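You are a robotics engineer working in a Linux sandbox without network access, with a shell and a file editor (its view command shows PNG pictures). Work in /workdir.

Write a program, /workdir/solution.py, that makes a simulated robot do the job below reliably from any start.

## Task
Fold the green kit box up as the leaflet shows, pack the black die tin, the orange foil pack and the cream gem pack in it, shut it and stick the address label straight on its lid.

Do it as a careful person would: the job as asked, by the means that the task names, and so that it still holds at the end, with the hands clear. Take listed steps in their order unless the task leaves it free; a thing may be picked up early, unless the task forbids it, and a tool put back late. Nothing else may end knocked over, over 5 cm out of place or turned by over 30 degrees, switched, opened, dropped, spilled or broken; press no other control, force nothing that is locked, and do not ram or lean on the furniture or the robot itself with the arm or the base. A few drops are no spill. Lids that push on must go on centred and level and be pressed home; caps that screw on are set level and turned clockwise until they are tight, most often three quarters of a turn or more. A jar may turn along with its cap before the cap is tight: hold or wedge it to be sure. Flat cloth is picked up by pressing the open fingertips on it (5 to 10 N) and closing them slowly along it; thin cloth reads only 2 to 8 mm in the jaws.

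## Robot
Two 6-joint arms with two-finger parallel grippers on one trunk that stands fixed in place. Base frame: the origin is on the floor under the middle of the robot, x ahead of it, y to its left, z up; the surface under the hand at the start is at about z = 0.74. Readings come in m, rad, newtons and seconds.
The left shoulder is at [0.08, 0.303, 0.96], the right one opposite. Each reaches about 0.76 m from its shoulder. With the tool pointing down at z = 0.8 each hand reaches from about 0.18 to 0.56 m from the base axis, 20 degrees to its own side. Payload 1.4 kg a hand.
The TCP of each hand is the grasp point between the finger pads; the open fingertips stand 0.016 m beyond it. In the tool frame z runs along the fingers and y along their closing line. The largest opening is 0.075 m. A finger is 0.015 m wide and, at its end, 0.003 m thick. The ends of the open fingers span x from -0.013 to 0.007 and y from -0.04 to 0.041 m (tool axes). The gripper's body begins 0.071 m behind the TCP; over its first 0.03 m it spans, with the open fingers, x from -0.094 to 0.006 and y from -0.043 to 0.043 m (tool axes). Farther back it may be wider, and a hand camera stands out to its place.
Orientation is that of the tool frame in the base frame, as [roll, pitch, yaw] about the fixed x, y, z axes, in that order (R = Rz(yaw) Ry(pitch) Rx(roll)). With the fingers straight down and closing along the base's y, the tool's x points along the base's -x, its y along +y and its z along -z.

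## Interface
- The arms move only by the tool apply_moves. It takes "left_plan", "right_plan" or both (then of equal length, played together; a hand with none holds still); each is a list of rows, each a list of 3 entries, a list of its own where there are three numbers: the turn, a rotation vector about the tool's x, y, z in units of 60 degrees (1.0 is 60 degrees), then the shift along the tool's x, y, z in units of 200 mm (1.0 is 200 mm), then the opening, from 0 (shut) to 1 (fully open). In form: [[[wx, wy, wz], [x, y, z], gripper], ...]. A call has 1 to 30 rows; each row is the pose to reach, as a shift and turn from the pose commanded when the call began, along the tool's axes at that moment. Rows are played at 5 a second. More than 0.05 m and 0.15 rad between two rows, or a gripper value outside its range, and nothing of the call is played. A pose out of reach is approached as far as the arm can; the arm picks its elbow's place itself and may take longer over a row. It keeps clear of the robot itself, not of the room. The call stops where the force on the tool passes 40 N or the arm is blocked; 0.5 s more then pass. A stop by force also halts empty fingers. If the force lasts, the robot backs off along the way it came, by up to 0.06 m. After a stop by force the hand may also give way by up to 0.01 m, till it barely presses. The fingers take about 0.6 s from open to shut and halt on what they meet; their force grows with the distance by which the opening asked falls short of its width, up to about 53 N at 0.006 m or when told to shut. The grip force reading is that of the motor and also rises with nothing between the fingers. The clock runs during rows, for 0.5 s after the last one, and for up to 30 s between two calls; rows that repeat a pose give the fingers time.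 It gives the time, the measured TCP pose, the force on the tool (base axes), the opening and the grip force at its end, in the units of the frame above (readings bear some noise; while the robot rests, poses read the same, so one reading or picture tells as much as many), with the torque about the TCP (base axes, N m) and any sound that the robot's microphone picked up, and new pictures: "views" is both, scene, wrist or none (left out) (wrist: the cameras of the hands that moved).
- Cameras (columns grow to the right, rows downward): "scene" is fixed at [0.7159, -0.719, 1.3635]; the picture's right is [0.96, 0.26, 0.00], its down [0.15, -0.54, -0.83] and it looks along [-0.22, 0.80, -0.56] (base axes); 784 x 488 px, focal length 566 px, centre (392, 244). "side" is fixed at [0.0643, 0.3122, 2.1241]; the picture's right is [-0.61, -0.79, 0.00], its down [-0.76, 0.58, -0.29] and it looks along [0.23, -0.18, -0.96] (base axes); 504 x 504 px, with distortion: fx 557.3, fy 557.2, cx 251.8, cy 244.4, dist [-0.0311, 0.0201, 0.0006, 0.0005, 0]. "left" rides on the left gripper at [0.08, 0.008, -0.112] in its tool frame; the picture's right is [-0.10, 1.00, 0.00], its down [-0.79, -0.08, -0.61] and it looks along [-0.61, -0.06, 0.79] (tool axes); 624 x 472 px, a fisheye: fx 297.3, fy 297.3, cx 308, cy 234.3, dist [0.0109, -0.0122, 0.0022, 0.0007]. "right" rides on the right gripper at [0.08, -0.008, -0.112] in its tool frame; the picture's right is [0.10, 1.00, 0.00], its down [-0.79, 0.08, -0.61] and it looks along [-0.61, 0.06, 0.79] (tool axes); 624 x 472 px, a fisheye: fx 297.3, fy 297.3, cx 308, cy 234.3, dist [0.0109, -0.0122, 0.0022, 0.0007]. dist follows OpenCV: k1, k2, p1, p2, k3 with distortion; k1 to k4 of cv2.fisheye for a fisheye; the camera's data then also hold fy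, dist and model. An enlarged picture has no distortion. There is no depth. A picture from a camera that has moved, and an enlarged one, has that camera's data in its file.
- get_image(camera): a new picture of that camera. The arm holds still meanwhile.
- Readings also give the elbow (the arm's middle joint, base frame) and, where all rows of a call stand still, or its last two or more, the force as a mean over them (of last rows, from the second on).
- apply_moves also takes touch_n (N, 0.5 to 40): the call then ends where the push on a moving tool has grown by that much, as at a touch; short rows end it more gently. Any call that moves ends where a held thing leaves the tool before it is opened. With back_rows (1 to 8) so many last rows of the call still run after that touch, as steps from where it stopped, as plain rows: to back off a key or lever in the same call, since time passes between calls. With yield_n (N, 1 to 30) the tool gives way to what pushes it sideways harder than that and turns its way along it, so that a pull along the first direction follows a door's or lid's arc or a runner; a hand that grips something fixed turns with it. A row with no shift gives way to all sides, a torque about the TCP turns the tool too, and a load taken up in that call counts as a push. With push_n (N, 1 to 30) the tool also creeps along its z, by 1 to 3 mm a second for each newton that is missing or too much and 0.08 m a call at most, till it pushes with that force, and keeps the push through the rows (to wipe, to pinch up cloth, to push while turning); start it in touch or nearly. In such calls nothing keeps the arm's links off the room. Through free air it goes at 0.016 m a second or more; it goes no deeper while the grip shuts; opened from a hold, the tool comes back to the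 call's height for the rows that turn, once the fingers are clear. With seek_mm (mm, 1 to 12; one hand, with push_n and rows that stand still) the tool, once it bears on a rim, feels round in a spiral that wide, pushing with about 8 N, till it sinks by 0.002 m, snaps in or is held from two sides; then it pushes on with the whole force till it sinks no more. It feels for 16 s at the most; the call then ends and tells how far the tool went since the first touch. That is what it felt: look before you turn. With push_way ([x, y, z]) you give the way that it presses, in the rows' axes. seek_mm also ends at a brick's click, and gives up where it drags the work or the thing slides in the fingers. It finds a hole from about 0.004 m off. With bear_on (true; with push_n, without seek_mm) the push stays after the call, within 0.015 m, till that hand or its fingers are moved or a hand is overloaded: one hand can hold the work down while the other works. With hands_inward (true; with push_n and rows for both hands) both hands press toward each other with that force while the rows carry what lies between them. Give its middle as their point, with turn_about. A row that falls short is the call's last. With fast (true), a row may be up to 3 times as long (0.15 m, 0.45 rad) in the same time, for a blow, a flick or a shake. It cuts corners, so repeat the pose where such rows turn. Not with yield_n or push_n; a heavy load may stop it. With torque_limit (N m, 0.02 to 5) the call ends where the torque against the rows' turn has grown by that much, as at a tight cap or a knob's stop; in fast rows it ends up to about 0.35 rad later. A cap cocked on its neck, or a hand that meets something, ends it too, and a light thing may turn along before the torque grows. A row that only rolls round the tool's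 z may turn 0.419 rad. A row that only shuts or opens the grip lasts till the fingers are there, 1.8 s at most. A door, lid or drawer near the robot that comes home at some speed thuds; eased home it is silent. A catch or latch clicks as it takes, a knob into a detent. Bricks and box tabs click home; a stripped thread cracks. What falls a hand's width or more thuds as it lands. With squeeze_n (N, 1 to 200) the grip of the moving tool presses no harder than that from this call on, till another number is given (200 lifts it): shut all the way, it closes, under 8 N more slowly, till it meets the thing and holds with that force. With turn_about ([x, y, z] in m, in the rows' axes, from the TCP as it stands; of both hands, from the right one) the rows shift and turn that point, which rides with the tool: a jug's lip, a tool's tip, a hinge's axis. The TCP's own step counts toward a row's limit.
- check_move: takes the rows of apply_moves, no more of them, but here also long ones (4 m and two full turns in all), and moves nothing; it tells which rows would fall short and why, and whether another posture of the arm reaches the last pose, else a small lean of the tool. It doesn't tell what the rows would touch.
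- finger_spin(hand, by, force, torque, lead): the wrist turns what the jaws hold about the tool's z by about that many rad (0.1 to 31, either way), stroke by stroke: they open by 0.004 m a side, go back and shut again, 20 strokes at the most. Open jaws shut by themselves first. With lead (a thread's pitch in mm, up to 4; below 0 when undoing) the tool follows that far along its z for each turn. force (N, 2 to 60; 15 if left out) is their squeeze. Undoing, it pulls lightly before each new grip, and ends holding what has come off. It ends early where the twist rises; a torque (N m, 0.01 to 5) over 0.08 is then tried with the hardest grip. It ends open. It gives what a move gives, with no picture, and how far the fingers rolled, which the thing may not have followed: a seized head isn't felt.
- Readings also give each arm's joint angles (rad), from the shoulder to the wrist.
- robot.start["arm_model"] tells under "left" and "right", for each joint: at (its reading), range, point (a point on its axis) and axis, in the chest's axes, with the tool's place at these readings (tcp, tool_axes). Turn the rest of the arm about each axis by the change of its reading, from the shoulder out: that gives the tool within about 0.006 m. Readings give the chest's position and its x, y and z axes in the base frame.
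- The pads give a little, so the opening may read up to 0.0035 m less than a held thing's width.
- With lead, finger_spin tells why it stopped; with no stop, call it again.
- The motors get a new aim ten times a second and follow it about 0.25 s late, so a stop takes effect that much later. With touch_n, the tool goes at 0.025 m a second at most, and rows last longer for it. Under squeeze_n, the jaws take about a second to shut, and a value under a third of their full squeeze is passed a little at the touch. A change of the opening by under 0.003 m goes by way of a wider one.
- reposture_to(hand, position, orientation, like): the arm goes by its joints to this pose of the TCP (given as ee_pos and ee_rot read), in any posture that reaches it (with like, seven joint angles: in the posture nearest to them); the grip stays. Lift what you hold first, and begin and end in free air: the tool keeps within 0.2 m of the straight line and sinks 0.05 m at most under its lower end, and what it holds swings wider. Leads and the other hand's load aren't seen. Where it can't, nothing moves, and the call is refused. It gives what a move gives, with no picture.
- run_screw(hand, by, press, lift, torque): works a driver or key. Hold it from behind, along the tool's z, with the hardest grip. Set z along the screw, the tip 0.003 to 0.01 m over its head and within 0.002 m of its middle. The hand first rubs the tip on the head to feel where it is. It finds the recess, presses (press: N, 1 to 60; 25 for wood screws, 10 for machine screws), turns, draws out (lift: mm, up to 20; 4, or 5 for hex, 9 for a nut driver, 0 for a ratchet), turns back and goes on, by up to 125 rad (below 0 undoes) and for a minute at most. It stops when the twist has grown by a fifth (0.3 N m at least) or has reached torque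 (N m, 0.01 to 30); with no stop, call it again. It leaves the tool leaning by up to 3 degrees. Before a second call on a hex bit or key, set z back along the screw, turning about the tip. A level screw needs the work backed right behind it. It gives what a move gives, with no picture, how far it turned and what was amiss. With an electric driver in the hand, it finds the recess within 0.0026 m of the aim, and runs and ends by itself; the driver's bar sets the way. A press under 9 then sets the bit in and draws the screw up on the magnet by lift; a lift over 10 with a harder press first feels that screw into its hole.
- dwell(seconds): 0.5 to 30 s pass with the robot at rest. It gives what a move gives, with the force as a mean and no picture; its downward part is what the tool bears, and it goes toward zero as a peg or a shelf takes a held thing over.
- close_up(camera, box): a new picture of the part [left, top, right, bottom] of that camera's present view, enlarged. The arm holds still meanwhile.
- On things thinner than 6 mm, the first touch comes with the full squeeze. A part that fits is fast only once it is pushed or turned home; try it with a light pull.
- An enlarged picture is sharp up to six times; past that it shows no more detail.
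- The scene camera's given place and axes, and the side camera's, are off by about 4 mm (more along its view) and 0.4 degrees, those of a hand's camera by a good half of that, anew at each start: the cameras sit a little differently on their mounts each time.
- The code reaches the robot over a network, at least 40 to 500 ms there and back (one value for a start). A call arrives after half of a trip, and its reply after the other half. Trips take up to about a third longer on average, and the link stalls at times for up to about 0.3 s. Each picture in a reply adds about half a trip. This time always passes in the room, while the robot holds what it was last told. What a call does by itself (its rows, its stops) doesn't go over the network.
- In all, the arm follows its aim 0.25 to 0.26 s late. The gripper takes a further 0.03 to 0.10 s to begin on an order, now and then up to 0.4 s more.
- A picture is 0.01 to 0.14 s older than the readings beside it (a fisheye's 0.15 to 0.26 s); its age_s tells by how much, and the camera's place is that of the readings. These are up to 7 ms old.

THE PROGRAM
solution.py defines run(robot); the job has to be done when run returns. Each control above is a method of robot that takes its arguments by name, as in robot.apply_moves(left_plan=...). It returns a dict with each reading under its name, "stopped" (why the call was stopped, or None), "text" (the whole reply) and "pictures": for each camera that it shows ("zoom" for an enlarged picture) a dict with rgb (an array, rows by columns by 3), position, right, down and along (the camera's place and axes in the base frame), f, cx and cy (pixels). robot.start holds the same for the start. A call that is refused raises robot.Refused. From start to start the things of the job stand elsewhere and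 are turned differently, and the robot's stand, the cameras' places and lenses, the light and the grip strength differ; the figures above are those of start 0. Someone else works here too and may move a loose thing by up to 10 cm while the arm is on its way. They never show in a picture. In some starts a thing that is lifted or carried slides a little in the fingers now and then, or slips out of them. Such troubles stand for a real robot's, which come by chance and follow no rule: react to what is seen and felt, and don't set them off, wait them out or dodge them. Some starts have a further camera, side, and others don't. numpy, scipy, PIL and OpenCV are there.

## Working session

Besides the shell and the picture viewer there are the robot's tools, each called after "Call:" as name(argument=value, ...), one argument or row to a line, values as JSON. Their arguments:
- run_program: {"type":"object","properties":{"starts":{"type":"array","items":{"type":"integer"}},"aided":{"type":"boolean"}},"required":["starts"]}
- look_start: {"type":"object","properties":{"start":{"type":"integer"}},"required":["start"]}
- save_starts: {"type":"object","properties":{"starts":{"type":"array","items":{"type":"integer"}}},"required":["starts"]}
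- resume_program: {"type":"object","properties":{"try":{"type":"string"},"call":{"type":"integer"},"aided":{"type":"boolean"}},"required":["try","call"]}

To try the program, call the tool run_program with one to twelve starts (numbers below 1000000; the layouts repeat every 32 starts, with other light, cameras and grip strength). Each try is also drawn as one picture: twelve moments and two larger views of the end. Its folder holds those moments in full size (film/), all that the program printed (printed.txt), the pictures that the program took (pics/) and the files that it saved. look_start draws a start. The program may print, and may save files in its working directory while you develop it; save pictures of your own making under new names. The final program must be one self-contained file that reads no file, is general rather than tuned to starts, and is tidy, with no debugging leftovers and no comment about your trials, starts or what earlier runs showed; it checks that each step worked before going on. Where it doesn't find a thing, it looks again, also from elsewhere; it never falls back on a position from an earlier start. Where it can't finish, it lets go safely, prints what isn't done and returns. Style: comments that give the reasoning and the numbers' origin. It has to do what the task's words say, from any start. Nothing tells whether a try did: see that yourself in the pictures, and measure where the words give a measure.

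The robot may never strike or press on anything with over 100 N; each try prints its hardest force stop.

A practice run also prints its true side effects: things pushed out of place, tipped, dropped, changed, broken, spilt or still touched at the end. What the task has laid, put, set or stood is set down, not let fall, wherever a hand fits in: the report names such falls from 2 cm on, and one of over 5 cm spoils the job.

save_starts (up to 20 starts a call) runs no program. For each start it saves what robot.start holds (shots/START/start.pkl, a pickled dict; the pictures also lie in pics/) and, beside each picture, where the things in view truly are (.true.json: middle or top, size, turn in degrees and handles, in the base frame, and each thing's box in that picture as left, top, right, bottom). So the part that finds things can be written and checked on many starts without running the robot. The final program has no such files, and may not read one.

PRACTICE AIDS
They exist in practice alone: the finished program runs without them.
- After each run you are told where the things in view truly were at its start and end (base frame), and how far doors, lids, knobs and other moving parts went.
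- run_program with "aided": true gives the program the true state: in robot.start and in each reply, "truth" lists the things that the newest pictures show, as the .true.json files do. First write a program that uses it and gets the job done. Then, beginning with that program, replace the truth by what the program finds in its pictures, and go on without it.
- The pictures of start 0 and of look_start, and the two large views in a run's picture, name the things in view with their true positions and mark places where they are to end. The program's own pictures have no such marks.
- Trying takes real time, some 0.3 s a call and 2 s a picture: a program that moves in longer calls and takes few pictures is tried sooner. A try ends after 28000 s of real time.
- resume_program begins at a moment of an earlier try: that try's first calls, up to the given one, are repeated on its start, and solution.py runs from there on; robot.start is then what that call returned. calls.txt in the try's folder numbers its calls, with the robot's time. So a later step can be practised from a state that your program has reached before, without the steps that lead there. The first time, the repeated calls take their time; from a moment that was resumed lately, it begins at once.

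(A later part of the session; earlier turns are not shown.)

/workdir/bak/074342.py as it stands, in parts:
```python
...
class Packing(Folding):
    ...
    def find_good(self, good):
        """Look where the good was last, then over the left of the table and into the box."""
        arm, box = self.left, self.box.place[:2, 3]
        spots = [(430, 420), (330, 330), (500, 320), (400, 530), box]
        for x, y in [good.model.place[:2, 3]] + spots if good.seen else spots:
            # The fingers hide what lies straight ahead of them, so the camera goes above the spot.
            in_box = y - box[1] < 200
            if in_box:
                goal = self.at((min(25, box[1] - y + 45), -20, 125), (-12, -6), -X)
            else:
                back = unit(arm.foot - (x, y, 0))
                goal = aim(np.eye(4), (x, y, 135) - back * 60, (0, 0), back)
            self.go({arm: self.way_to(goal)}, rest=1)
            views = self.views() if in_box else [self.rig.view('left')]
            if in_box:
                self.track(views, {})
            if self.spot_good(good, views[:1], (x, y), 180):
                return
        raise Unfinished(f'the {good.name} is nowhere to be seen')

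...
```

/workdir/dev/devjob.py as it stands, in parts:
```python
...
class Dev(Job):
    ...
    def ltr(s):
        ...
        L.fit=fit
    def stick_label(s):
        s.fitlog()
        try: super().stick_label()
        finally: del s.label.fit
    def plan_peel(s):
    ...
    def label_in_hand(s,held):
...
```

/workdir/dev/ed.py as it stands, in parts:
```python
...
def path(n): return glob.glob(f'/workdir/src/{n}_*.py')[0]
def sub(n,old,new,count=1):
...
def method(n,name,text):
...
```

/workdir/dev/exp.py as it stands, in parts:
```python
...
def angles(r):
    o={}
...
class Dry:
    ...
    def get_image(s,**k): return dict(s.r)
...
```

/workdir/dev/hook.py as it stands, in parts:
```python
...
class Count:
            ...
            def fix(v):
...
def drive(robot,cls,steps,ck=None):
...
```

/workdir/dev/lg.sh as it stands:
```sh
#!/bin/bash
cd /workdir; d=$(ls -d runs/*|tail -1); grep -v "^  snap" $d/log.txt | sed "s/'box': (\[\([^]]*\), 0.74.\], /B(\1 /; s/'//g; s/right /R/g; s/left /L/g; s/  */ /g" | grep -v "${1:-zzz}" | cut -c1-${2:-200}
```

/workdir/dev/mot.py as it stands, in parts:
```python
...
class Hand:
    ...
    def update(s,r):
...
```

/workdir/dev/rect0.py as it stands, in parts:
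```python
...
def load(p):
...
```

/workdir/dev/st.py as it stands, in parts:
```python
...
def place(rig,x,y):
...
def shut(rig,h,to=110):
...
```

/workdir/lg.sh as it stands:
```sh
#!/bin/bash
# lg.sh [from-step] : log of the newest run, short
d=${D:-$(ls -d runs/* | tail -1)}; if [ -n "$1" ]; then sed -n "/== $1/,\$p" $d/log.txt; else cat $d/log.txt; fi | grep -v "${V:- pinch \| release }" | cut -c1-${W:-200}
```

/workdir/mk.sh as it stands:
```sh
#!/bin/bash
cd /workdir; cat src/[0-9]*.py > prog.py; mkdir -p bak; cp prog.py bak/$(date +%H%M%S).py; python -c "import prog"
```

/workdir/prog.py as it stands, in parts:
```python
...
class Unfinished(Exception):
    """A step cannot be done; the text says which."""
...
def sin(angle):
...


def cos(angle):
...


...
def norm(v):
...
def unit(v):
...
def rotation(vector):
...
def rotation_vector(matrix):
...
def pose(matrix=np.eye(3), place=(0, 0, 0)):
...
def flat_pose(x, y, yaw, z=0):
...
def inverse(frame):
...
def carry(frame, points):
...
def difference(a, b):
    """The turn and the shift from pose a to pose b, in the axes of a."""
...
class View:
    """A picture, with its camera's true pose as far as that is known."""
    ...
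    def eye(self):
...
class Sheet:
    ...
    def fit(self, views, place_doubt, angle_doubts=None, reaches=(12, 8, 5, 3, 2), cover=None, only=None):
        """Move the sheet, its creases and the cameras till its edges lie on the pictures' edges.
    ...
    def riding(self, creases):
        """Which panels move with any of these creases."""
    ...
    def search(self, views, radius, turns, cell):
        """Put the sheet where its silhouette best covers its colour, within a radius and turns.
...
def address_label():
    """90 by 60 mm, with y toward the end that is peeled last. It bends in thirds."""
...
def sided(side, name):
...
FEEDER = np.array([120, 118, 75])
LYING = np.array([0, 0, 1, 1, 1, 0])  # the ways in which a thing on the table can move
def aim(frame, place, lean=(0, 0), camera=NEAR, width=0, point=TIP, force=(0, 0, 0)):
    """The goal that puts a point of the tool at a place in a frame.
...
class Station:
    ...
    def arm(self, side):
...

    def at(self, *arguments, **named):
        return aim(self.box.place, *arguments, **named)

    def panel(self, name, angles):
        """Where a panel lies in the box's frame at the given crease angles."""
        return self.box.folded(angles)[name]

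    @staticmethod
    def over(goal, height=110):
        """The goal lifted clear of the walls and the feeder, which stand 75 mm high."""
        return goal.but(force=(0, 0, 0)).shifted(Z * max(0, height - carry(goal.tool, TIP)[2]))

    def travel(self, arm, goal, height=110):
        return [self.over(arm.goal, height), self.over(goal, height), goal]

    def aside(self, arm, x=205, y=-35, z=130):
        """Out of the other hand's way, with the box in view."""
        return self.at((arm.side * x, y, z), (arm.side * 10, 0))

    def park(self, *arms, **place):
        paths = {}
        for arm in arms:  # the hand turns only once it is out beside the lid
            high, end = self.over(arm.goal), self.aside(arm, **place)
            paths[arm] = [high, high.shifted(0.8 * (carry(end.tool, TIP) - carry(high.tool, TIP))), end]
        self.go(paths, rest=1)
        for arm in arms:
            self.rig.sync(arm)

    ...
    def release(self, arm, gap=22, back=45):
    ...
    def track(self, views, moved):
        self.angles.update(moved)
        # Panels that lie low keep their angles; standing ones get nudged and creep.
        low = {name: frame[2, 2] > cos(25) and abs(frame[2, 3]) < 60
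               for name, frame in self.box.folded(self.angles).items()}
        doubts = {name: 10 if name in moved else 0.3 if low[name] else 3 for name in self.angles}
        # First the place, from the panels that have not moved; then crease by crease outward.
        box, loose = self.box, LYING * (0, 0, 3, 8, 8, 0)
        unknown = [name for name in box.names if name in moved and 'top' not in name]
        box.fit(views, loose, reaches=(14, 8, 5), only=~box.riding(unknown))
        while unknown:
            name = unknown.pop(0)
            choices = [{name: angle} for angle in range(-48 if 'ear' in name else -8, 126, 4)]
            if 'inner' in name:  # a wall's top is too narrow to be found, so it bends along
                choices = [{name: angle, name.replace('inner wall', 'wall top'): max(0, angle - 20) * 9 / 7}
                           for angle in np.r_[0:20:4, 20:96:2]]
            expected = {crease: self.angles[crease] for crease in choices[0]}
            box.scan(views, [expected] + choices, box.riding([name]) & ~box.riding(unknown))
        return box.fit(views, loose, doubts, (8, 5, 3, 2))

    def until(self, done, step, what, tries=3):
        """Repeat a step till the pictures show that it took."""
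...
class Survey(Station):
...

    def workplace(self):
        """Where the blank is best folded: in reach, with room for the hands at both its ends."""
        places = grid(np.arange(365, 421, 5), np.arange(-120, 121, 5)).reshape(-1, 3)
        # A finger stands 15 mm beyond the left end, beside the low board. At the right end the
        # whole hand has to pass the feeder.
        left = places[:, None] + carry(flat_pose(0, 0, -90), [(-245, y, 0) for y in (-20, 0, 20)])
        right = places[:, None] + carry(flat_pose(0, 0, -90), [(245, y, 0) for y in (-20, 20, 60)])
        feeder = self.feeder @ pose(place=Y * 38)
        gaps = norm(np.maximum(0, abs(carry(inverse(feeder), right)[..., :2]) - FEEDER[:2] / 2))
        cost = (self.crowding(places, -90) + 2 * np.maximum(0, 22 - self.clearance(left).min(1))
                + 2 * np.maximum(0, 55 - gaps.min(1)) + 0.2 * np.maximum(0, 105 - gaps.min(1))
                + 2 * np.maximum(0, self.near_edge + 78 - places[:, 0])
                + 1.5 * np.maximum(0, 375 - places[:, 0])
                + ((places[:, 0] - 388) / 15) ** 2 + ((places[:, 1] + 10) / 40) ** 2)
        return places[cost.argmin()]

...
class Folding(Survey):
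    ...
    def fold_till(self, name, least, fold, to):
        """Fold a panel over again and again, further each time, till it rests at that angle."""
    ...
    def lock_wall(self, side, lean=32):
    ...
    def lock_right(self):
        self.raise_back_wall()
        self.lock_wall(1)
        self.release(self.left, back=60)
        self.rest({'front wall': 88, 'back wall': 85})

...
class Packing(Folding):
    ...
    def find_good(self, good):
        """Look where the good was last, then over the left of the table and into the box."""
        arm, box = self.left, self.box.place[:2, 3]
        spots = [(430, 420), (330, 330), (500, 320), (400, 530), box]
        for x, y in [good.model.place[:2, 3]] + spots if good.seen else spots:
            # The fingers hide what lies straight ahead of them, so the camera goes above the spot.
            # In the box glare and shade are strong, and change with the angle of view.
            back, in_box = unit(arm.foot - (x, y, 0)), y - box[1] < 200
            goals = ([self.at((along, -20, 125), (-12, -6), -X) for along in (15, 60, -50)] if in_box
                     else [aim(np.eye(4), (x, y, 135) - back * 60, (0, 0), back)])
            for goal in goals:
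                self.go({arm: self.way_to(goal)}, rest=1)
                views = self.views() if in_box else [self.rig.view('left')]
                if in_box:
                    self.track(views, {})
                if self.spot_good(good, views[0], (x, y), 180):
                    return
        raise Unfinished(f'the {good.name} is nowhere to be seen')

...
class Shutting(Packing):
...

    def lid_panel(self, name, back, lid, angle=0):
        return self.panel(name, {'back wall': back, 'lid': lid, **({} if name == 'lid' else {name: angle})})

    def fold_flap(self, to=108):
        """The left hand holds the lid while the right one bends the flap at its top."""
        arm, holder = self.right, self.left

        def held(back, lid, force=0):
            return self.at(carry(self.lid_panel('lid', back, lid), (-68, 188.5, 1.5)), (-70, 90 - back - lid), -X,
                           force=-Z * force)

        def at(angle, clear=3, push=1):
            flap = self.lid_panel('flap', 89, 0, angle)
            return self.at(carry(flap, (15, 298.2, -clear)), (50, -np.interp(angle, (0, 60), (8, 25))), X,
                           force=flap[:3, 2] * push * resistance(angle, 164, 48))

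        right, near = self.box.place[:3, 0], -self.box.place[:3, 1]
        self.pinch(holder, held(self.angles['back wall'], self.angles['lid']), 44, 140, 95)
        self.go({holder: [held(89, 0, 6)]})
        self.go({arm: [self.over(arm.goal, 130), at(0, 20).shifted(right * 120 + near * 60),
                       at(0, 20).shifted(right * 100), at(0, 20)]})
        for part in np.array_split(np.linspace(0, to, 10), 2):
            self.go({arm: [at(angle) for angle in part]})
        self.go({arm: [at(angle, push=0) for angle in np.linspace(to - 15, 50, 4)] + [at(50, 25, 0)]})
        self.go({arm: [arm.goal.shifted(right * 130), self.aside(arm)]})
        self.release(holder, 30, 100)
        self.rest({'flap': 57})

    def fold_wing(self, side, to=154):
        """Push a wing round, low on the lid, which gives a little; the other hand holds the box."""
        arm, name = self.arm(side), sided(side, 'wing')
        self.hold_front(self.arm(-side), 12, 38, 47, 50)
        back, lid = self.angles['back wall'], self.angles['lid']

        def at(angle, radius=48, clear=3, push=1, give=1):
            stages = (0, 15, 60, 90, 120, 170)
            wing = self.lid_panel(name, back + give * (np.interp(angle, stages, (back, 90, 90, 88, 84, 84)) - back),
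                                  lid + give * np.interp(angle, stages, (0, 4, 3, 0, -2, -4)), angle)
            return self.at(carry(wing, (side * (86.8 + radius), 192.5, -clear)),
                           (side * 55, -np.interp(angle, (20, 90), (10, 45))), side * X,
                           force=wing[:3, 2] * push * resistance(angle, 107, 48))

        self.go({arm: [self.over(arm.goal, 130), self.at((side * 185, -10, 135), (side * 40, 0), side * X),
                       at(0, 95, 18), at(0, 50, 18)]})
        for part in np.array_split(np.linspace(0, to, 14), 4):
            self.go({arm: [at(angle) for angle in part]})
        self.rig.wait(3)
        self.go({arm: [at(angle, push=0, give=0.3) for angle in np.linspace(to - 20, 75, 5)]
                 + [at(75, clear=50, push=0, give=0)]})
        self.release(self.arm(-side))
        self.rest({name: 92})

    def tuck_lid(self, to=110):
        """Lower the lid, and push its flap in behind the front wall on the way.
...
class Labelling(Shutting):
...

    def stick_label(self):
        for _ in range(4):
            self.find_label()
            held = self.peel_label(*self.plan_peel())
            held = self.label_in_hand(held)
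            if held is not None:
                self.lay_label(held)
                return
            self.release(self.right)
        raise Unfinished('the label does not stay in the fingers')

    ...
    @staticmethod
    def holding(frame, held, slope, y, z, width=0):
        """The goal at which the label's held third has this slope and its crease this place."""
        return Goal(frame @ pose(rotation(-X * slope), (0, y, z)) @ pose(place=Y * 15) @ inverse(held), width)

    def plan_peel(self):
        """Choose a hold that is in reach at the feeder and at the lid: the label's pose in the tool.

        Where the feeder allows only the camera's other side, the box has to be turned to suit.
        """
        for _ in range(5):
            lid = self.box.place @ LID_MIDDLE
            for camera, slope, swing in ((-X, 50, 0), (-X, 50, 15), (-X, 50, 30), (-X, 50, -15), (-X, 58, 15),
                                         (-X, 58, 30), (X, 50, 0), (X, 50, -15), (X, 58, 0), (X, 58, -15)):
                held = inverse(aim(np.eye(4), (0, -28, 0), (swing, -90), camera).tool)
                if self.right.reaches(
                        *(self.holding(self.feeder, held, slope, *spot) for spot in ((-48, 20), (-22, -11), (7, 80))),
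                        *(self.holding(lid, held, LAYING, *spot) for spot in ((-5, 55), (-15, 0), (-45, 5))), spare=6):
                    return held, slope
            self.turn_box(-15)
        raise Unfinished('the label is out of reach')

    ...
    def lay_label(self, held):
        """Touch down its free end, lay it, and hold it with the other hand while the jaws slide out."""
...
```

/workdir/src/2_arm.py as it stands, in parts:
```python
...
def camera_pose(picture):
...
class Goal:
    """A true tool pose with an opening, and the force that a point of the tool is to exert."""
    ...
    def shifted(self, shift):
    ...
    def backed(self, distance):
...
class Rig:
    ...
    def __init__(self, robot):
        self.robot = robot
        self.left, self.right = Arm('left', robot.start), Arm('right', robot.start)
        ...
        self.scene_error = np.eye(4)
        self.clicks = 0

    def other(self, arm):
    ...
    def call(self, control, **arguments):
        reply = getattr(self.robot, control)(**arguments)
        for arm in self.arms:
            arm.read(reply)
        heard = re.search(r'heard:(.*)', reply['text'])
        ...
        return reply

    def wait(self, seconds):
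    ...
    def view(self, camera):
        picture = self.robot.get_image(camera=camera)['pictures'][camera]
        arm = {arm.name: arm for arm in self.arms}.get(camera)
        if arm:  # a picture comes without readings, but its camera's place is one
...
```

View /tmp/a.png

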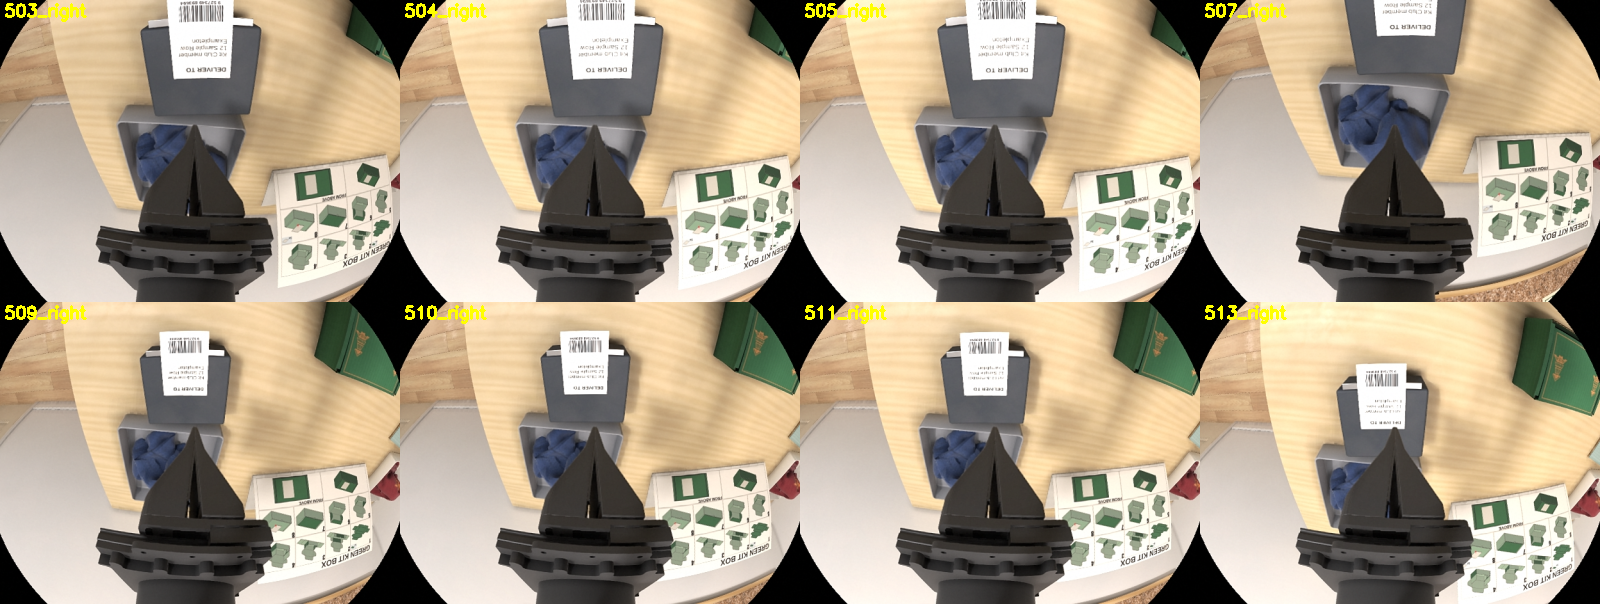

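```bash
cd /workdir/dev && tail -13 ../runs/080_start0/calls.txt | tr '\n' ';'; echo; python - <<'E'
from hook import *
import json
job=pickle.load(open('../runs/080_start0/fix.pkl','rb'))[0]; arm=job.right
for n in(503,504,505,507,509,510,511,513):
    p=json.load(open(f'../runs/080_start0/pics/{n}_right.json')); p['rgb']=cv2.imread(f'../runs/080_start0/pics/{n}_right.png')[...,::-1]
    if n==503: print({k:v for k,v in p.items() if k!='rgb'})
    p=dict(p,f=p.get('f',p.get('fx')))
    arm.reading=camera_pose(p)@inverse(arm.mount); v=View(p,job.rig,arm); L=address_label(); L.place=flat_pose(470,-316,-85,75)
    L.search([v],90,[0],3); r=L.fit([v],np.array([5,5,5,20,20,30]),reaches=(20,12,8,5,3,2))
    print(n,p.get('age_s'),v.eye,'%.2f'%r[0],L.place[:3,3],rotation_vector(L.place@flat_pose(0,0,85)))
E
```

```text
443 684.0 s get_image;444 686.5 s apply_moves;445 686.7 s get_image;446 686.9 s get_image;447 687.1 s get_image;448 688.9 s dwell;449 689.0 s get_image;450 690.7 s apply_moves;451 690.9 s get_image;452 691.1 s get_image;453 691.3 s get_image;454 693.0 s dwell;455 693.1 s get_image;
{'position': [0.4673, -0.3199, 1.022], 'right': [-0.1581, 0.9873, -0.0131], 'down': [0.5416, 0.0979, 0.8349], 'along': [0.8256, 0.125, -0.5503], 'f': 297.3, 'cx': 308.0, 'cy': 234.3, 'fy': 297.3, 'dist': [0.0109, -0.0122, 0.0022, 0.0007], 'model': 'fisheye', 'age_s': 0.213}
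503 0.213 [ 458.2 -322.4  283.8] 0.96 [ 523.2 -318.9  101.7] [-0.4 -4.5 -0.3]
504 0.22 [ 462.  -322.6  281.9] 0.95 [ 528.5 -319.2  107.4] [-0.7 -4.3 -0.1]
505 0.23 [ 463.  -322.7  279.6] 0.95 [ 526.3 -319.2  109.4] [-0.5 -5.4 -0.2]
507 0.212 [ 463.5 -322.8  280.1] 1.00 [ 491.  -318.3   83.6] [-0.2  0.  -0.3]
509 0.214 [ 396.4 -305.7  306.9] 0.97 [ 443.  -316.8   58.2] [-0.6  5.8 -0.1]
510 0.234 [ 397.2 -305.5  307.6] 0.97 [ 446.7 -316.6   55.2] [-1.4  5.8 -0.2]
511 0.21 [ 397.4 -305.5  307.4] 0.97 [ 448.9 -316.5   56.1] [-0.6  5.7 -0.2]
513 0.203 [ 396.9 -305.8  306.4] 0.96 [ 485.5 -316.5   80.3] [-0.5 -0.3 -0.2]
```

```bash
cd /workdir
cat > /tmp/e.py <<'E'
import sys; sys.path.insert(0,'/workdir/dev')
from ed import *
sub(2,'''        reply = getattr(self.robot, control)(**arguments)
''','''        reply = getattr(self.robot, control)(**arguments)
        self.still = control == 'dwell'
''')
sub(2,'''        self.clicks = 0
''','''        self.clicks, self.still = 0, True
''')
sub(2,'''        picture = self.robot.get_image(camera=camera)['pictures'][camera]
''','''        if not self.still:  # a picture is older than its readings, so let the arms come to rest
            self.wait(0.5)
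        picture = self.robot.get_image(camera=camera)['pictures'][camera]
''')
sub(4,'''    def park(self, *arms, **place):''','''    @staticmethod
    def overlook(arm, spot, height=135):
        """A look at a spot of the table, which is to lie between the camera and the fingers.

        For a far spot the hand leans, since an arm near full stretch is unsteady.
        """
        way = np.r_[spot[:2], 0] - arm.foot
        out, lean = unit(way), np.interp(norm(way), (320, 520), (0, 30))
        return aim(np.eye(4), arm.foot + out * min(norm(way) + 60, 370 + 3 * lean) + Z * height, -out[:2] * lean, -out)

    def park(self, *arms, **place):''')
sub(6,'''            # The fingers hide what lies straight ahead of them, so the camera goes above the spot.
''','')
sub(6,'''            back, in_box = unit(arm.foot - (x, y, 0)), y - box[1] < 200
''','''            in_box = y - box[1] < 200
''')
sub(6,"[aim(np.eye(4), (x, y, 135) - back * 60, (0, 0), back)]","[self.overlook(arm, (x, y))]")
method(8,'stick_label','''
    def stick_label(self):
        for _ in range(4):
            held = self.label_in_hand(self.peel_label())
            if held is not None:
                self.lay_label(held)
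                return
            self.release(self.right)
        raise Unfinished('the label does not stay in the fingers')
''')
method(8,'find_label','''
    def spot_label(self, near):
        """Search round a spot at the feeder's height, with the right hand's camera."""
        label, view = self.label, self.rig.view('right')
        label.place = flat_pose(*near[:2], -90, FEEDER[2])
        label.angles.update(middle=0, free=0)
        score = label.search([view], 150, range(-88, 90, 4), 3)
        share, count, _ = label.fit([view], LYING * 6, reaches=(10, 6, 4, 3, 2))
        if score > 0.35 and share > 0.7 and count > 25:
            self.feeder = label.place
            return True
        return False

    def find_label(self):
        for spot in (self.feeder[:2, 3], (430, -300), (430, -450), (340, -370)):
            self.go({self.right: self.travel(self.right, self.overlook(self.right, spot, 165), 150)})
            if self.spot_label(spot):
                return
        raise Unfinished('the label is nowhere to be seen')
''')
method(8,'holding','''
    def holding(frame, held, slope, y, z, width=0):
        """The goal at which the label's held third, on the lower pad, has its crease at this place."""
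        third = frame @ pose(rotation(-X * slope), (0, y, z)) @ pose(place=(0, 15, width / 2))
        return Goal(third @ inverse(held), width)
''')
sub(8,"(0, -28, 0), (swing, -90)","(0, -33, 0), (swing, -90)")
sub(8,"for spot in ((-48, 20), (-22, -11), (7, 80))","for spot in ((-50, 15, 44), (-26, -32, 44), (7, 80))")
method(8,'peel_label','''
    def peel_label(self):
        """Straddle the end that overhangs the feeder, bend it up, shut on it and lift it off."""
        def at(y, z, width=0):
            return self.holding(self.feeder, held, slope, y, z, width)

        def bent(angle, width):  # pushed along itself the label would jam, so follow its edge's arc
            return at(30 * (cos(slope) - cos(angle)) - 15, 30 * (sin(angle) - sin(slope)), width)

        def peeled(length, more=0):
            return at(length - 15 - length * cos(slope), length * sin(slope) + more)

        arm = self.right
        for _ in range(4):  # it may be moved while the hand is on its way
            (held, slope), before = self.plan_peel(), self.feeder
            self.go({arm: self.travel(arm, at(-50, 15, 44), 150)}, squeeze_n=200)
            if not self.spot_label(before[:3, 3]):
                self.find_label()
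            elif norm(difference(before, self.feeder)) < 12:
                break
        below = bent(0, 44).shifted(-Z * 9)
        self.go({arm: [below.backed(25), below]}, step=10)
        self.go({arm: [bent(slope * part, width) for part, width in (
            (0, 44), (0.25, 36), (0.5, 26), (0.75, 16), (1, 8), (1, 0))]}, step=5, rest=2)
        self.go({arm: [peeled(30), peeled(60), peeled(60, 35)]}, step=6)
        return held
''')
E
python /tmp/e.py && ./mk.sh && cat > solution.py <<'E'
import sys; sys.path[:0]=['/workdir','/workdir/dev']
from devjob import *
class D(Dev):
    def go(s,paths,**k):
        n=sys._getframe(1).f_code.co_name; k['_frame']=sys._getframe(1)
        super().go(paths,**k)
        if n in('peel_label','lay_label'): s.rig.view('right' if n=='peel_label' else 'left'); print('    ',s.ltr())
    def fix(s): s.feeder=s.label.place; s.label=address_label(); s.box.around=None; s.rig.still=True
def run(robot): drive(robot,D,['fix','stick_label'],'/workdir/runs/078_start0/tuck_lid.pkl')
E
echo ok
```

```text
ok
```

Call:
resume_program(
  try="078_start0",
  call=443,
  aided=true,
)

```text
start 0: the program ran to its end; ended at 752 s after 65 calls; force stops 0; side effects: none; picture: runs/081_start0/film.png
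truly, at the start (base frame, m): green kit box middle [0.503, 0.025, 0.741], turned 60.0 degrees; black die tin middle [0.539, 0.431, 0.757], turned -96.0 degrees; green kit box inside top [0.5, 0.027, 0.743], turned 60.0 degrees; orange foil pack middle [0.446, 0.447, 0.758], turned -100.0 degrees; cream gem pack middle [0.357, 0.462, 0.757], turned -103.0 degrees; address label middle [0.499, -0.299, 0.815], turned -83.0 degrees; green kit box right lid wing middle [0.393, 0.217, 0.741], turned to 0.0 degrees (shut 90.0, open 0.0); kit goods board middle [0.446, 0.447, 0.744], turned -100.0 degrees; green kit box tuck flap middle [0.259, 0.164, 0.741], turned to -0.0 degrees (shut 90.0, open 0.0); green kit box right back ear middle [0.482, 0.178, 0.741], turned to 0.0 degrees (shut 90.0, open 0.0); green kit box lid middle [0.338, 0.119, 0.741], turned to 0.0 degrees (shut 90.0, open 0.0); label feeder middle [0.537, -0.294, 0.777], turned -83.0 degrees; green kit box left inner wall middle [0.4, -0.156, 0.741], turned to 0.0 degrees (shut 90.0, open 0.0); green kit box back wall middle [0.419, 0.072, 0.741], turned to -0.0 degrees (shut 90.0, open 0.0); green kit box left wall top middle [0.418, -0.124, 0.741], turned to 0.0 degrees (shut 90.0, open 0.0); green kit box right inner wall middle [0.606, 0.205, 0.741], turned to 0.0 degrees (shut 90.0, open 0.0)
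truly, at the end (base frame, m): address label middle [0.394, 0.021, 0.81], turned 4.0 degrees; green kit box left wall top middle [0.38, 0.114, 0.811], turned to 85.4 degrees (shut 90.0, open 0.0); green kit box right wall top middle [0.394, -0.076, 0.811], turned to 85.1 degrees (shut 90.0, open 0.0); green kit box left front ear middle [0.344, 0.111, 0.776], turned to 89.5 degrees (shut 90.0, open 0.0); green kit box left outer wall middle [0.379, 0.117, 0.776], turned to 89.6 degrees (shut 90.0, open 0.0); green kit box right front ear middle [0.359, -0.079, 0.776], turned to 89.5 degrees (shut 90.0, open 0.0); green kit box right outer wall middle [0.394, -0.08, 0.776], turned to 89.6 degrees (shut 90.0, open 0.0); green kit box left inner wall middle [0.38, 0.11, 0.777], turned to 94.0 degrees (shut 90.0, open 0.0); green kit box left lid wing middle [0.386, 0.106, 0.782], turned to 89.2 degrees (shut 90.0, open 0.0); green kit box right inner wall middle [0.394, -0.072, 0.777], turned to 94.3 degrees (shut 90.0, open 0.0); green kit box right lid wing middle [0.4, -0.067, 0.782], turned to 91.4 degrees (shut 90.0, open 0.0); green kit box right back ear middle [0.43, -0.073, 0.776], turned to 89.5 degrees (shut 90.0, open 0.0); green kit box lid middle [0.393, 0.019, 0.808], turned to 95.6 degrees (shut 90.0, open 0.0); label feeder middle [0.537, -0.294, 0.777], turned -83.0 degrees; green kit box tuck flap middle [0.331, 0.015, 0.775], turned to 83.5 degrees (shut 90.0, open 0.0); green kit box front wall middle [0.324, 0.014, 0.776], turned to 87.5 degrees (shut 90.0, open 0.0)
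truly, parts that move: green kit box right lid wing turns from 90 (shut) to 0 (open) degrees: 0 at the start, 0 to 91.5 on the way, 91.4 at the end; green kit box tuck flap turns from 90 (shut) to 0 (open) degrees: -0 at the start, -0 to 84.2 on the way, 83.5 at the end; green kit box right back ear turns from 90 (shut) to 0 (open) degrees: 0 at the start, 0 to 89.5 on the way, 89.5 at the end; green kit box lid turns from 90 (shut) to 0 (open) degrees: 0 at the start, 0 to 95.7 on the way, 95.6 at the end; green kit box left inner wall turns from 90 (shut) to 0 (open) degrees: 0 at the start, 0 to 94 on the way, 94 at the end; green kit box back wall turns from 90 (shut) to 0 (open) degrees: -0 at the start, -0 to 86.6 on the way, 86.5 at the end; green kit box left wall top turns from 90 (shut) to 0 (open) degrees: 0 at the start, 0 to 85.4 on the way, 85.4 at the end; green kit box right inner wall turns from 90 (shut) to 0 (open) degrees: 0 at the start, 0 to 94.3 on the way, 94.3 at the end
```

```bash
cd /workdir && ./lg.sh
```

```text
== fix call 443 t 0
peel 50 (-1.0,0.0,0.0)
  . 444 peel_label R (326,45,118) e(-0.3,-0.6,0.7) r0 F(-0,0,3) w44.0
     unseen
 label 448 0.96 50 inbox (326,86,75,1.8) (0.0,0.0) unseen
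  . 450 peel_label R (327,65,71) e(-0.1,-2.3,-0) r0 F(-0,-2,2) w44.0
     unseen
  . 454 peel_label R (327,59,89) e(0.9,0.3,-0.1) r0 F(-1,4,-1) w0.3
     unseen
  . 458 peel_label R (326,81,170) e(0.2,-0.7,-1.2) r0 F(-2,-2,-2) w0.3
     unseen
  . 462 label_in_hand R (21,7,145) e(-0.4,0.8,-0.3) r1 F(1,2,1) w0.3
  . 463 label_in_hand L (-125,5,150) e(-2.8,0.3,0.5) r0 F(-2,-5,-1) w0.0
 label 466 1.00 54 inbox (-5.5,4.0,128,89) (-7.0,-2.6) unseen
 held (-0.2,0.1,-0.0,-3.5,-3.0,-0.1)
  . 468 lay_label R (15,10,127) e(0.1,-0.2,-0.1) r0 F(1,-2,1) w0.3
     unseen
  . 472 lay_label R (28,10,79) e(-0.8,-0.2,0.6) r1 F(-0,1,2) w0.3
     unseen
  . 476 press_label L (-8,7,90) e(-1.5,0.4,1.3) r0 F(-1,-4,1) w0.0
  . 477 press_label L (-8,7,70) e(-2.8,-0,-0.8) r1 F(0,0,7) w0.0
  . 478 lay_label R (25,10,84) e(0.7,0.2,-3.4) r0 F(-1,0,-2) w12.2
     truth inbox (-2.5,7.2,76) yaw 90.0 tilt 1 z (69,83)
  . 482 lay_label R (55,10,88) e(0.2,0,-2.1) r1 F(-1,2,-1) w12.2
     truth inbox (-0.5,7.1,70) yaw 90.0 tilt 1 z (69,72)
  . 486 lay_label R (205,-35,130) e(0.7,0.2,0.3) r0 F(-1,2,-0) w0.0
     truth inbox (-0.5,7.1,70) yaw 90.0 tilt 1 z (69,72)
  . 490 press_label L (32,7,90) e(0.1,-0.3,-0.3) r0 F(2,3,1) w0.0
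  . 491 press_label L (32,7,71) e(-3,-2.5,-1.7) r1 F(1,3,10) w0.0
  . 492 press_label L (28,-9,90) e(-0.2,-0.8,-0.7) r0 F(2,4,-1) w0.0
  . 493 press_label L (28,-9,70) e(-3.5,-0.9,-1.5) r1 F(0,2,9) w0.0
  . 494 press_label L (28,23,90) e(-0.4,0.3,1.2) r1 F(-2,-3,-0) w0.0
  . 495 press_label L (28,23,71) e(-2.3,-1.4,-1.1) r1 F(1,2,9) w0.0
  . 496 press_label L (-30,23,90) e(-2.1,0.3,-1.4) r1 F(2,4,-0) w0.0
  . 497 press_label L (-30,23,71) e(-3,-0.7,-1.1) r1 F(-2,-1,10) w0.0
  . 498 press_label L (-30,-9,90) e(-0.5,1,0.2) r0 F(4,5,-1) w0.0
  . 499 press_label L (-30,-9,70) e(-3.3,-0.4,-1.4) r1 F(0,2,9) w0.0
 look 504 0.68 1135 (383,4.4,-87) err  front 93/88 Rfrontear 83/90 Rbackear 93/90 Rwalltop 90/85 Lfrontear 83/90 Lwalltop 91/85
 label 507 0.97 160 inbox (-2.1,6.4,71,90) (-0.1,-0.8) unseen
== stick_label call 508 t 750
```

```bash
cd /workdir; ls runs/081_start0/pics | grep png | tail -4; python - <<'E'
import cv2,glob,numpy as np
f=sorted(glob.glob('runs/081_start0/pics/*.png'))[-4:]
a=[cv2.imread(x) for x in f if 'scene' not in x][:2]
cv2.imwrite('/tmp/a.png',np.hstack([cv2.resize(x[40:300,120:500],None,fx=1.8,fy=1.8) for x in a]))
E
```

```text
563_left.png
564_right.png
565_scene.png
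566_scene.png
```

View /tmp/a.png

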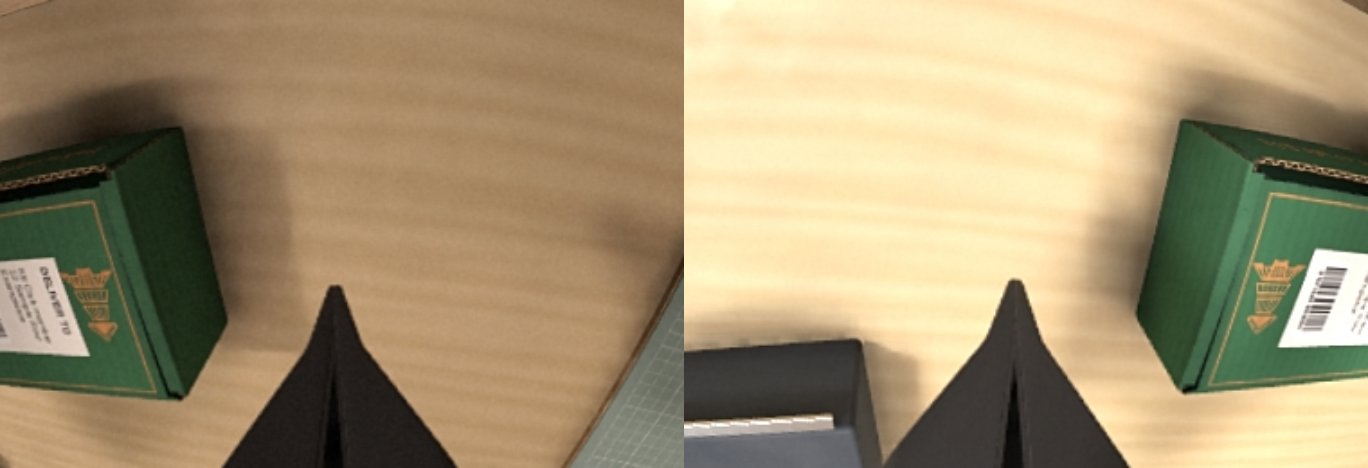

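```bash
cd /workdir && cat > /tmp/e.py <<'E'
import sys; sys.path.insert(0,'/workdir/dev')
from ed import *
# box moved by someone: search for it
sub(4,'''        box.fit(views, loose, reaches=(14, 8, 5), only=~box.riding(unknown))
''','''        steady, before = ~box.riding(unknown), box.place
        share, place = box.fit(views, loose, reaches=(14, 8, 5), only=steady)[0], box.place
        if share < 0.4:  # it has been pushed, or someone has moved it
            box.place = before
            box.search(views, 130, range(-40, 41, 4), 5)
            if box.fit(views, loose, reaches=(14, 8, 5), only=steady)[0] < share:
                box.place = place
''')
sub(4,'''        feeder = self.feeder @ pose(place=Y * 38)
        gaps = norm(np.maximum(0, abs(carry(inverse(feeder), right)[..., :2]) - FEEDER[:2] / 2))
''','''        gaps = self.feeder_gap(right)
''')
sub(4,'''    def workplace(self):''','''    def feeder_gap(self, points):
        """How far points are from the feeder, whose middle is 38 mm beyond the label's."""
        return norm(np.maximum(0, abs(carry(inverse(self.feeder), points)[..., :2] - (0, 38)) - FEEDER[:2] / 2))

    def workplace(self):''')
sub(5,'''        self.lock_wall(1)
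''','''        # Leaning by 32 degrees the hand needs 100 mm beside the blank, by 12 degrees half that.
        gap = self.feeder_gap(carry(self.box.place, [(245, y, 0) for y in (-20, 20, 60)])).min()
        self.lock_wall(1, np.interp(gap, (50, 75, 100), (12, 20, 32)))
''')
sub(7,'''    def lid_panel(self''','''    def prepare_lid(self):
        """The flap is folded only halfway: its spring is to hold the lid shut."""
        self.fold_till('flap', 48, self.fold_flap, 108)
        for side in (-1, 1):
            self.fold_till(sided(side, 'wing'), 85, lambda to: self.fold_wing(side, to), 154)

    def shut_lid(self):
        self.until(lambda: self.angles['lid'] + self.angles['back wall'] > 176 and self.angles['flap'] > 70,
                   self.tuck_lid, 'the lid is not shut')

    def lid_panel(self''')
sub(7,"def fold_flap(self, to=108)","def fold_flap(self, to)")
sub(7,"def fold_wing(self, side, to=154)","def fold_wing(self, side, to)")
E
python /tmp/e.py; cat > src/9_run.py <<'E'

class Job(Labelling):
    """The steps in the leaflet's order."""

    def steps(self):
        return [('find the blank', self.survey),
                ('turn it to face the robot', self.place_blank),
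                ('lift the edges of its sides', self.prise_sides),
                ('raise the front wall', self.raise_front_wall),
                ('turn in the ears', self.turn_in_ears),
                ('raise the back wall and lock the right side', self.lock_right),
                ('lock the left side', self.lock_left),
                ('pack the goods', self.pack_goods),
                ('fold the flap and the wings', self.prepare_lid),
                ('shut the lid', self.shut_lid),
                ('stick the label on', self.stick_label)]
E
cat >> dev/hook.py <<'E'
STEPS='survey place_blank prise_sides raise_front_wall turn_in_ears lock_right lock_left pack_goods prepare_lid shut_lid stick_label'.split()
def after(step): return STEPS[STEPS.index(step)+1:]
E
cat > solution.py <<'E'
import sys; sys.path[:0]=['/workdir','/workdir/dev']
from devjob import *
def run(robot): drive(robot,Dev,STEPS)
E
cat > sm.sh <<'E'
#!/bin/bash
# sm.sh N : one-screen summary of the newest N runs
for d in $(ls -d runs/* | tail -${1:-1}); do echo "## $d $(grep -c ' look ' $d/log.txt) looks, $(grep -c '^drag' $d/log.txt) drags; $(grep '^==' $d/log.txt | awk '{printf "%s:%s ",substr($2,1,8),$4}')"; grep -h 'STOP\|FAILED\|REFUSED\|^target\|^cal' $d/log.txt | cut -c1-${W:-230}; done
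E
chmod +x sm.sh; ./mk.sh && echo ok
```

```text
ok
```

Call:
run_program(
  starts=[1,2,3],
  aided=true,
)

```text
start 1: the program ran to its end; ended at 482 s after 311 calls; force stops 0; side effects: kit box left back ear is still touched; kit box right inner is still touched; picture: runs/082_start1/film.png
truly, at the start (base frame, m): green kit box middle [0.524, 0.028, 0.741], turned 134.0 degrees; black die tin middle [0.514, 0.44, 0.757], turned -100.0 degrees; green kit box inside top [0.521, 0.025, 0.743], turned 134.0 degrees; orange foil pack middle [0.422, 0.463, 0.758], turned -104.0 degrees; cream gem pack middle [0.335, 0.485, 0.757], turned -108.0 degrees; address label middle [0.41, -0.299, 0.815], turned -96.0 degrees; label feeder middle [0.448, -0.304, 0.777], turned -96.0 degrees; green kit box tuck flap middle [0.321, -0.166, 0.741], turned to -0.0 degrees (shut 90.0, open 0.0); kit goods board middle [0.422, 0.463, 0.744], turned -104.0 degrees; green kit box left lid wing middle [0.464, -0.185, 0.741], turned to 0.0 degrees (shut 90.0, open 0.0); green kit box lid middle [0.386, -0.104, 0.741], turned to 0.0 degrees (shut 90.0, open 0.0); green kit box left back ear middle [0.54, -0.126, 0.741], turned to 0.0 degrees (shut 90.0, open 0.0); green kit box right lid wing middle [0.308, -0.022, 0.741], turned to 0.0 degrees (shut 90.0, open 0.0); green kit box back wall middle [0.454, -0.038, 0.741], turned to -0.0 degrees (shut 90.0, open 0.0); green kit box right inner wall middle [0.38, 0.178, 0.741], turned to 0.0 degrees (shut 90.0, open 0.0)
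truly, at the end (base frame, m): green kit box middle [0.377, 0.12, 0.743], turned -97.0 degrees; black die tin middle [0.514, 0.44, 0.757], turned -100.0 degrees; green kit box inside top [0.381, 0.12, 0.745], turned -97.0 degrees; orange foil pack middle [0.422, 0.463, 0.758], turned -104.0 degrees; cream gem pack middle [0.335, 0.485, 0.757], turned -108.0 degrees; address label middle [0.41, -0.299, 0.815], turned -96.0 degrees; green kit box left back ear middle [0.426, 0.209, 0.778], turned to 93.4 degrees (shut 90.0, open 0.0); green kit box right inner wall middle [0.365, 0.015, 0.816], turned to 70.2 degrees (shut 90.0, open 0.0); green kit box left front ear middle [0.351, 0.223, 0.778], turned to 83.5 degrees (shut 90.0, open 0.0); green kit box right front ear middle [0.329, 0.029, 0.781], turned to 86.1 degrees (shut 90.0, open 0.0); green kit box left outer wall middle [0.393, 0.252, 0.742], turned to 1.2 degrees (shut 90.0, open 0.0); green kit box right wall top middle [0.361, -0.018, 0.804], turned to 40.2 degrees (shut 90.0, open 0.0); green kit box right outer wall middle [0.364, 0.002, 0.772], turned to 52.4 degrees (shut 90.0, open 0.0); green kit box left wall top middle [0.397, 0.29, 0.742], turned to -0.6 degrees (shut 90.0, open 0.0); green kit box left lid wing middle [0.467, 0.226, 0.87], turned to 0.3 degrees (shut 90.0, open 0.0); green kit box back wall middle [0.443, 0.113, 0.777], turned to 83.2 degrees (shut 90.0, open 0.0)
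truly, parts that move: green kit box tuck flap turns from 90 (shut) to 0 (open) degrees: -0 at the start, -0 to -0 on the way, 0 at the end; green kit box left lid wing turns from 90 (shut) to 0 (open) degrees: 0 at the start, 0 to 0.4 on the way, 0.3 at the end; green kit box lid turns from 90 (shut) to 0 (open) degrees: 0 at the start, -0.2 to 0.1 on the way, -0.2 at the end; green kit box left back ear turns from 90 (shut) to 0 (open) degrees: 0 at the start, 0 to 152.3 on the way, 93.4 at the end; green kit box right lid wing turns from 90 (shut) to 0 (open) degrees: 0 at the start, 0 to 0.6 on the way, 0.5 at the end; green kit box back wall turns from 90 (shut) to 0 (open) degrees: -0 at the start, -0.2 to 83.2 on the way, 83.2 at the end; green kit box right inner wall turns from 90 (shut) to 0 (open) degrees: 0 at the start, 0 to 134 on the way, 70.2 at the end; green kit box right wall top turns from 90 (shut) to 0 (open) degrees: 0 at the start, -1.8 to 70.9 on the way, 40.2 at the end

start 2: the program ran to its end; ended at 665 s after 457 calls; force stops 0; side effects: none; picture: runs/082_start2/film.png
truly, at the start (base frame, m): green kit box middle [0.405, -0.104, 0.741], turned -62.0 degrees; black die tin middle [0.471, 0.256, 0.757], turned -145.0 degrees; green kit box inside top [0.408, -0.102, 0.743], turned -62.0 degrees; orange foil pack middle [0.421, 0.337, 0.758], turned -148.0 degrees; cream gem pack middle [0.374, 0.414, 0.757], turned -152.0 degrees; address label middle [0.477, -0.446, 0.815], turned -55.0 degrees; green kit box front wall middle [0.32, -0.149, 0.741], turned to 0.0 degrees (shut 90.0, open 0.0); green kit box left front ear middle [0.263, -0.041, 0.741], turned to -0.0 degrees (shut 90.0, open 0.0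); green kit box right front ear middle [0.379, -0.257, 0.741], turned to -0.0 degrees (shut 90.0, open 0.0); green kit box left inner wall middle [0.306, 0.079, 0.741], turned to 0.0 degrees (shut 90.0, open 0.0); green kit box left outer wall middle [0.342, 0.013, 0.741], turned to 0.0 degrees (shut 90.0, open 0.0); green kit box left wall top middle [0.324, 0.046, 0.741], turned to 0.0 degrees (shut 90.0, open 0.0); green kit box right outer wall middle [0.468, -0.221, 0.741], turned to 0.0 degrees (shut 90.0, open 0.0); green kit box back wall middle [0.489, -0.058, 0.741], turned to -0.0 degrees (shut 90.0, open 0.0); green kit box left back ear middle [0.43, 0.049, 0.741], turned to 0.0 degrees (shut 90.0, open 0.0); green kit box right wall top middle [0.486, -0.254, 0.741], turned to 0.0 degrees (shut 90.0, open 0.0)
truly, at the end (base frame, m): green kit box middle [0.382, -0.027, 0.741], turned -89.0 degrees; black die tin middle [0.36, -0.051, 0.751], turned 92.0 degrees; green kit box inside top [0.386, -0.027, 0.743], turned -89.0 degrees; orange foil pack middle [0.418, -0.043, 0.752], turned 91.0 degrees; cream gem pack middle [0.358, 0.413, 0.757], turned -152.0 degrees; address label middle [0.477, -0.446, 0.815], turned -55.0 degrees; kit goods board middle [0.416, 0.344, 0.744], turned -151.0 degrees; green kit box right wall top middle [0.383, -0.122, 0.811], turned to 82.9 degrees (shut 90.0, open 0.0); green kit box right lid wing middle [0.46, -0.139, 0.87], turned to 0.2 degrees (shut 90.0, open 0.0); green kit box right outer wall middle [0.383, -0.125, 0.776], turned to 89.6 degrees (shut 90.0, open 0.0); green kit box right front ear middle [0.349, -0.122, 0.775], turned to 89.5 degrees (shut 90.0, open 0.0); green kit box right back ear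 middle [0.421, -0.121, 0.777], turned to 89.6 degrees (shut 90.0, open 0.0); label feeder middle [0.508, -0.424, 0.777], turned -55.0 degrees; green kit box front wall middle [0.32, -0.027, 0.776], turned to 89.5 degrees (shut 90.0, open 0.0); green kit box lid middle [0.459, -0.026, 0.87], turned to -1.6 degrees (shut 90.0, open 0.0); green kit box tuck flap middle [0.471, -0.026, 0.959], turned to -0.0 degrees (shut 90.0, open 0.0)
truly, parts that move: green kit box front wall turns from 90 (shut) to 0 (open) degrees: 0 at the start, 0 to 153.2 on the way, 89.5 at the end; green kit box left front ear turns from 90 (shut) to 0 (open) degrees: -0 at the start, -52.1 to 165.6 on the way, 89.5 at the end; green kit box right front ear turns from 90 (shut) to 0 (open) degrees: -0 at the start, -52.1 to 166.3 on the way, 89.5 at the end; green kit box left inner wall turns from 90 (shut) to 0 (open) degrees: 0 at the start, -0.1 to 136.4 on the way, 94.7 at the end; green kit box left outer wall turns from 90 (shut) to 0 (open) degrees: 0 at the start, -0.1 to 90.3 on the way, 89.6 at the end; green kit box left wall top turns from 90 (shut) to 0 (open) degrees: 0 at the start, -1 to 84.7 on the way, 84.7 at the end; green kit box right outer wall turns from 90 (shut) to 0 (open) degrees: 0 at the start, -0.1 to 90.4 on the way, 89.6 at the end; green kit box back wall turns from 90 (shut) to 0 (open) degrees: -0 at the start, -0.2 to 88 on the way, 83.9 at the end

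start 3: the program ran to its end; ended at 383 s after 241 calls; force stops 0; side effects: kit box left back ear is still touched; picture: runs/082_start3/film.png
truly, at the start (base frame, m): green kit box middle [0.371, -0.043, 0.741], turned -143.0 degrees; black die tin middle [0.471, 0.326, 0.757], turned -73.0 degrees; green kit box inside top [0.373, -0.047, 0.743], turned -143.0 degrees; orange foil pack middle [0.378, 0.305, 0.758], turned -77.0 degrees; cream gem pack middle [0.29, 0.285, 0.757], turned -81.0 degrees; address label middle [0.404, -0.398, 0.815], turned -91.0 degrees; kit goods board middle [0.378, 0.305, 0.744], turned -77.0 degrees; green kit box right front ear middle [0.216, -0.04, 0.741], turned to -0.0 degrees (shut 90.0, open 0.0); green kit box right outer wall middle [0.264, -0.123, 0.741], turned to 0.0 degrees (shut 90.0, open 0.0); green kit box right wall top middle [0.234, -0.145, 0.741], turned to 0.0 degrees (shut 90.0, open 0.0); green kit box left front ear middle [0.413, 0.106, 0.741], turned to -0.0 degrees (shut 90.0, open 0.0); green kit box front wall middle [0.314, 0.033, 0.741], turned to 0.0 degrees (shut 90.0, open 0.0); green kit box right inner wall middle [0.204, -0.167, 0.741], turned to 0.0 degrees (shut 90.0, open 0.0); green kit box right back ear middle [0.329, -0.193, 0.741], turned to 0.0 degrees (shut 90.0, open 0.0); green kit box back wall middle [0.428, -0.121, 0.741], turned to -0.0 degrees (shut 90.0, open 0.0); green kit box left outer wall middle [0.478, 0.036, 0.741], turned to 0.0 degrees (shut 90.0, open 0.0)
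truly, at the end (base frame, m): green kit box middle [0.374, -0.013, 0.742], turned -100.0 degrees; black die tin middle [0.471, 0.326, 0.757], turned -74.0 degrees; green kit box inside top [0.378, -0.014, 0.743], turned -100.0 degrees; orange foil pack middle [0.378, 0.305, 0.758], turned -77.0 degrees; cream gem pack middle [0.29, 0.285, 0.757], turned -81.0 degrees; address label middle [0.404, -0.398, 0.815], turned -91.0 degrees; green kit box left back ear middle [0.424, 0.071, 0.775], turned to 96.9 degrees (shut 90.0, open 0.0); green kit box right inner wall middle [0.355, -0.119, 0.812], turned to 72.9 degrees (shut 90.0, open 0.0); green kit box left front ear middle [0.355, 0.089, 0.777], turned to 85.7 degrees (shut 90.0, open 0.0); green kit box left outer wall middle [0.397, 0.118, 0.742], turned to 0.6 degrees (shut 90.0, open 0.0); green kit box right front ear middle [0.32, -0.102, 0.777], turned to 84.6 degrees (shut 90.0, open 0.0); green kit box right wall top middle [0.349, -0.152, 0.8], turned to 39.8 degrees (shut 90.0, open 0.0); green kit box right outer wall middle [0.353, -0.131, 0.769], turned to 51.6 degrees (shut 90.0, open 0.0); green kit box left wall top middle [0.404, 0.155, 0.742], turned to -0.8 degrees (shut 90.0, open 0.0); green kit box right back ear middle [0.39, -0.113, 0.775], turned to 87.9 degrees (shut 90.0, open 0.0); green kit box left lid wing middle [0.455, 0.087, 0.871], turned to 0.2 degrees (shut 90.0, open 0.0)
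truly, parts that move: green kit box right front ear turns from 90 (shut) to 0 (open) degrees: -0 at the start, -52.4 to 166.3 on the way, 84.6 at the end; green kit box right outer wall turns from 90 (shut) to 0 (open) degrees: 0 at the start, -0.1 to 90.4 on the way, 51.6 at the end; green kit box right wall top turns from 90 (shut) to 0 (open) degrees: 0 at the start, -0.9 to 70.8 on the way, 39.8 at the end; green kit box left front ear turns from 90 (shut) to 0 (open) degrees: -0 at the start, -52.4 to 163.4 on the way, 85.7 at the end; green kit box front wall turns from 90 (shut) to 0 (open) degrees: 0 at the start, 0 to 153.3 on the way, 86.6 at the end; green kit box right inner wall turns from 90 (shut) to 0 (open) degrees: 0 at the start, 0 to 139.6 on the way, 72.9 at the end; green kit box right back ear turns from 90 (shut) to 0 (open) degrees: 0 at the start, 0 to 154.1 on the way, 87.9 at the end; green kit box back wall turns from 90 (shut) to 0 (open) degrees: -0 at the start, -0.1 to 89.3 on the way, 89.3 at the end
```

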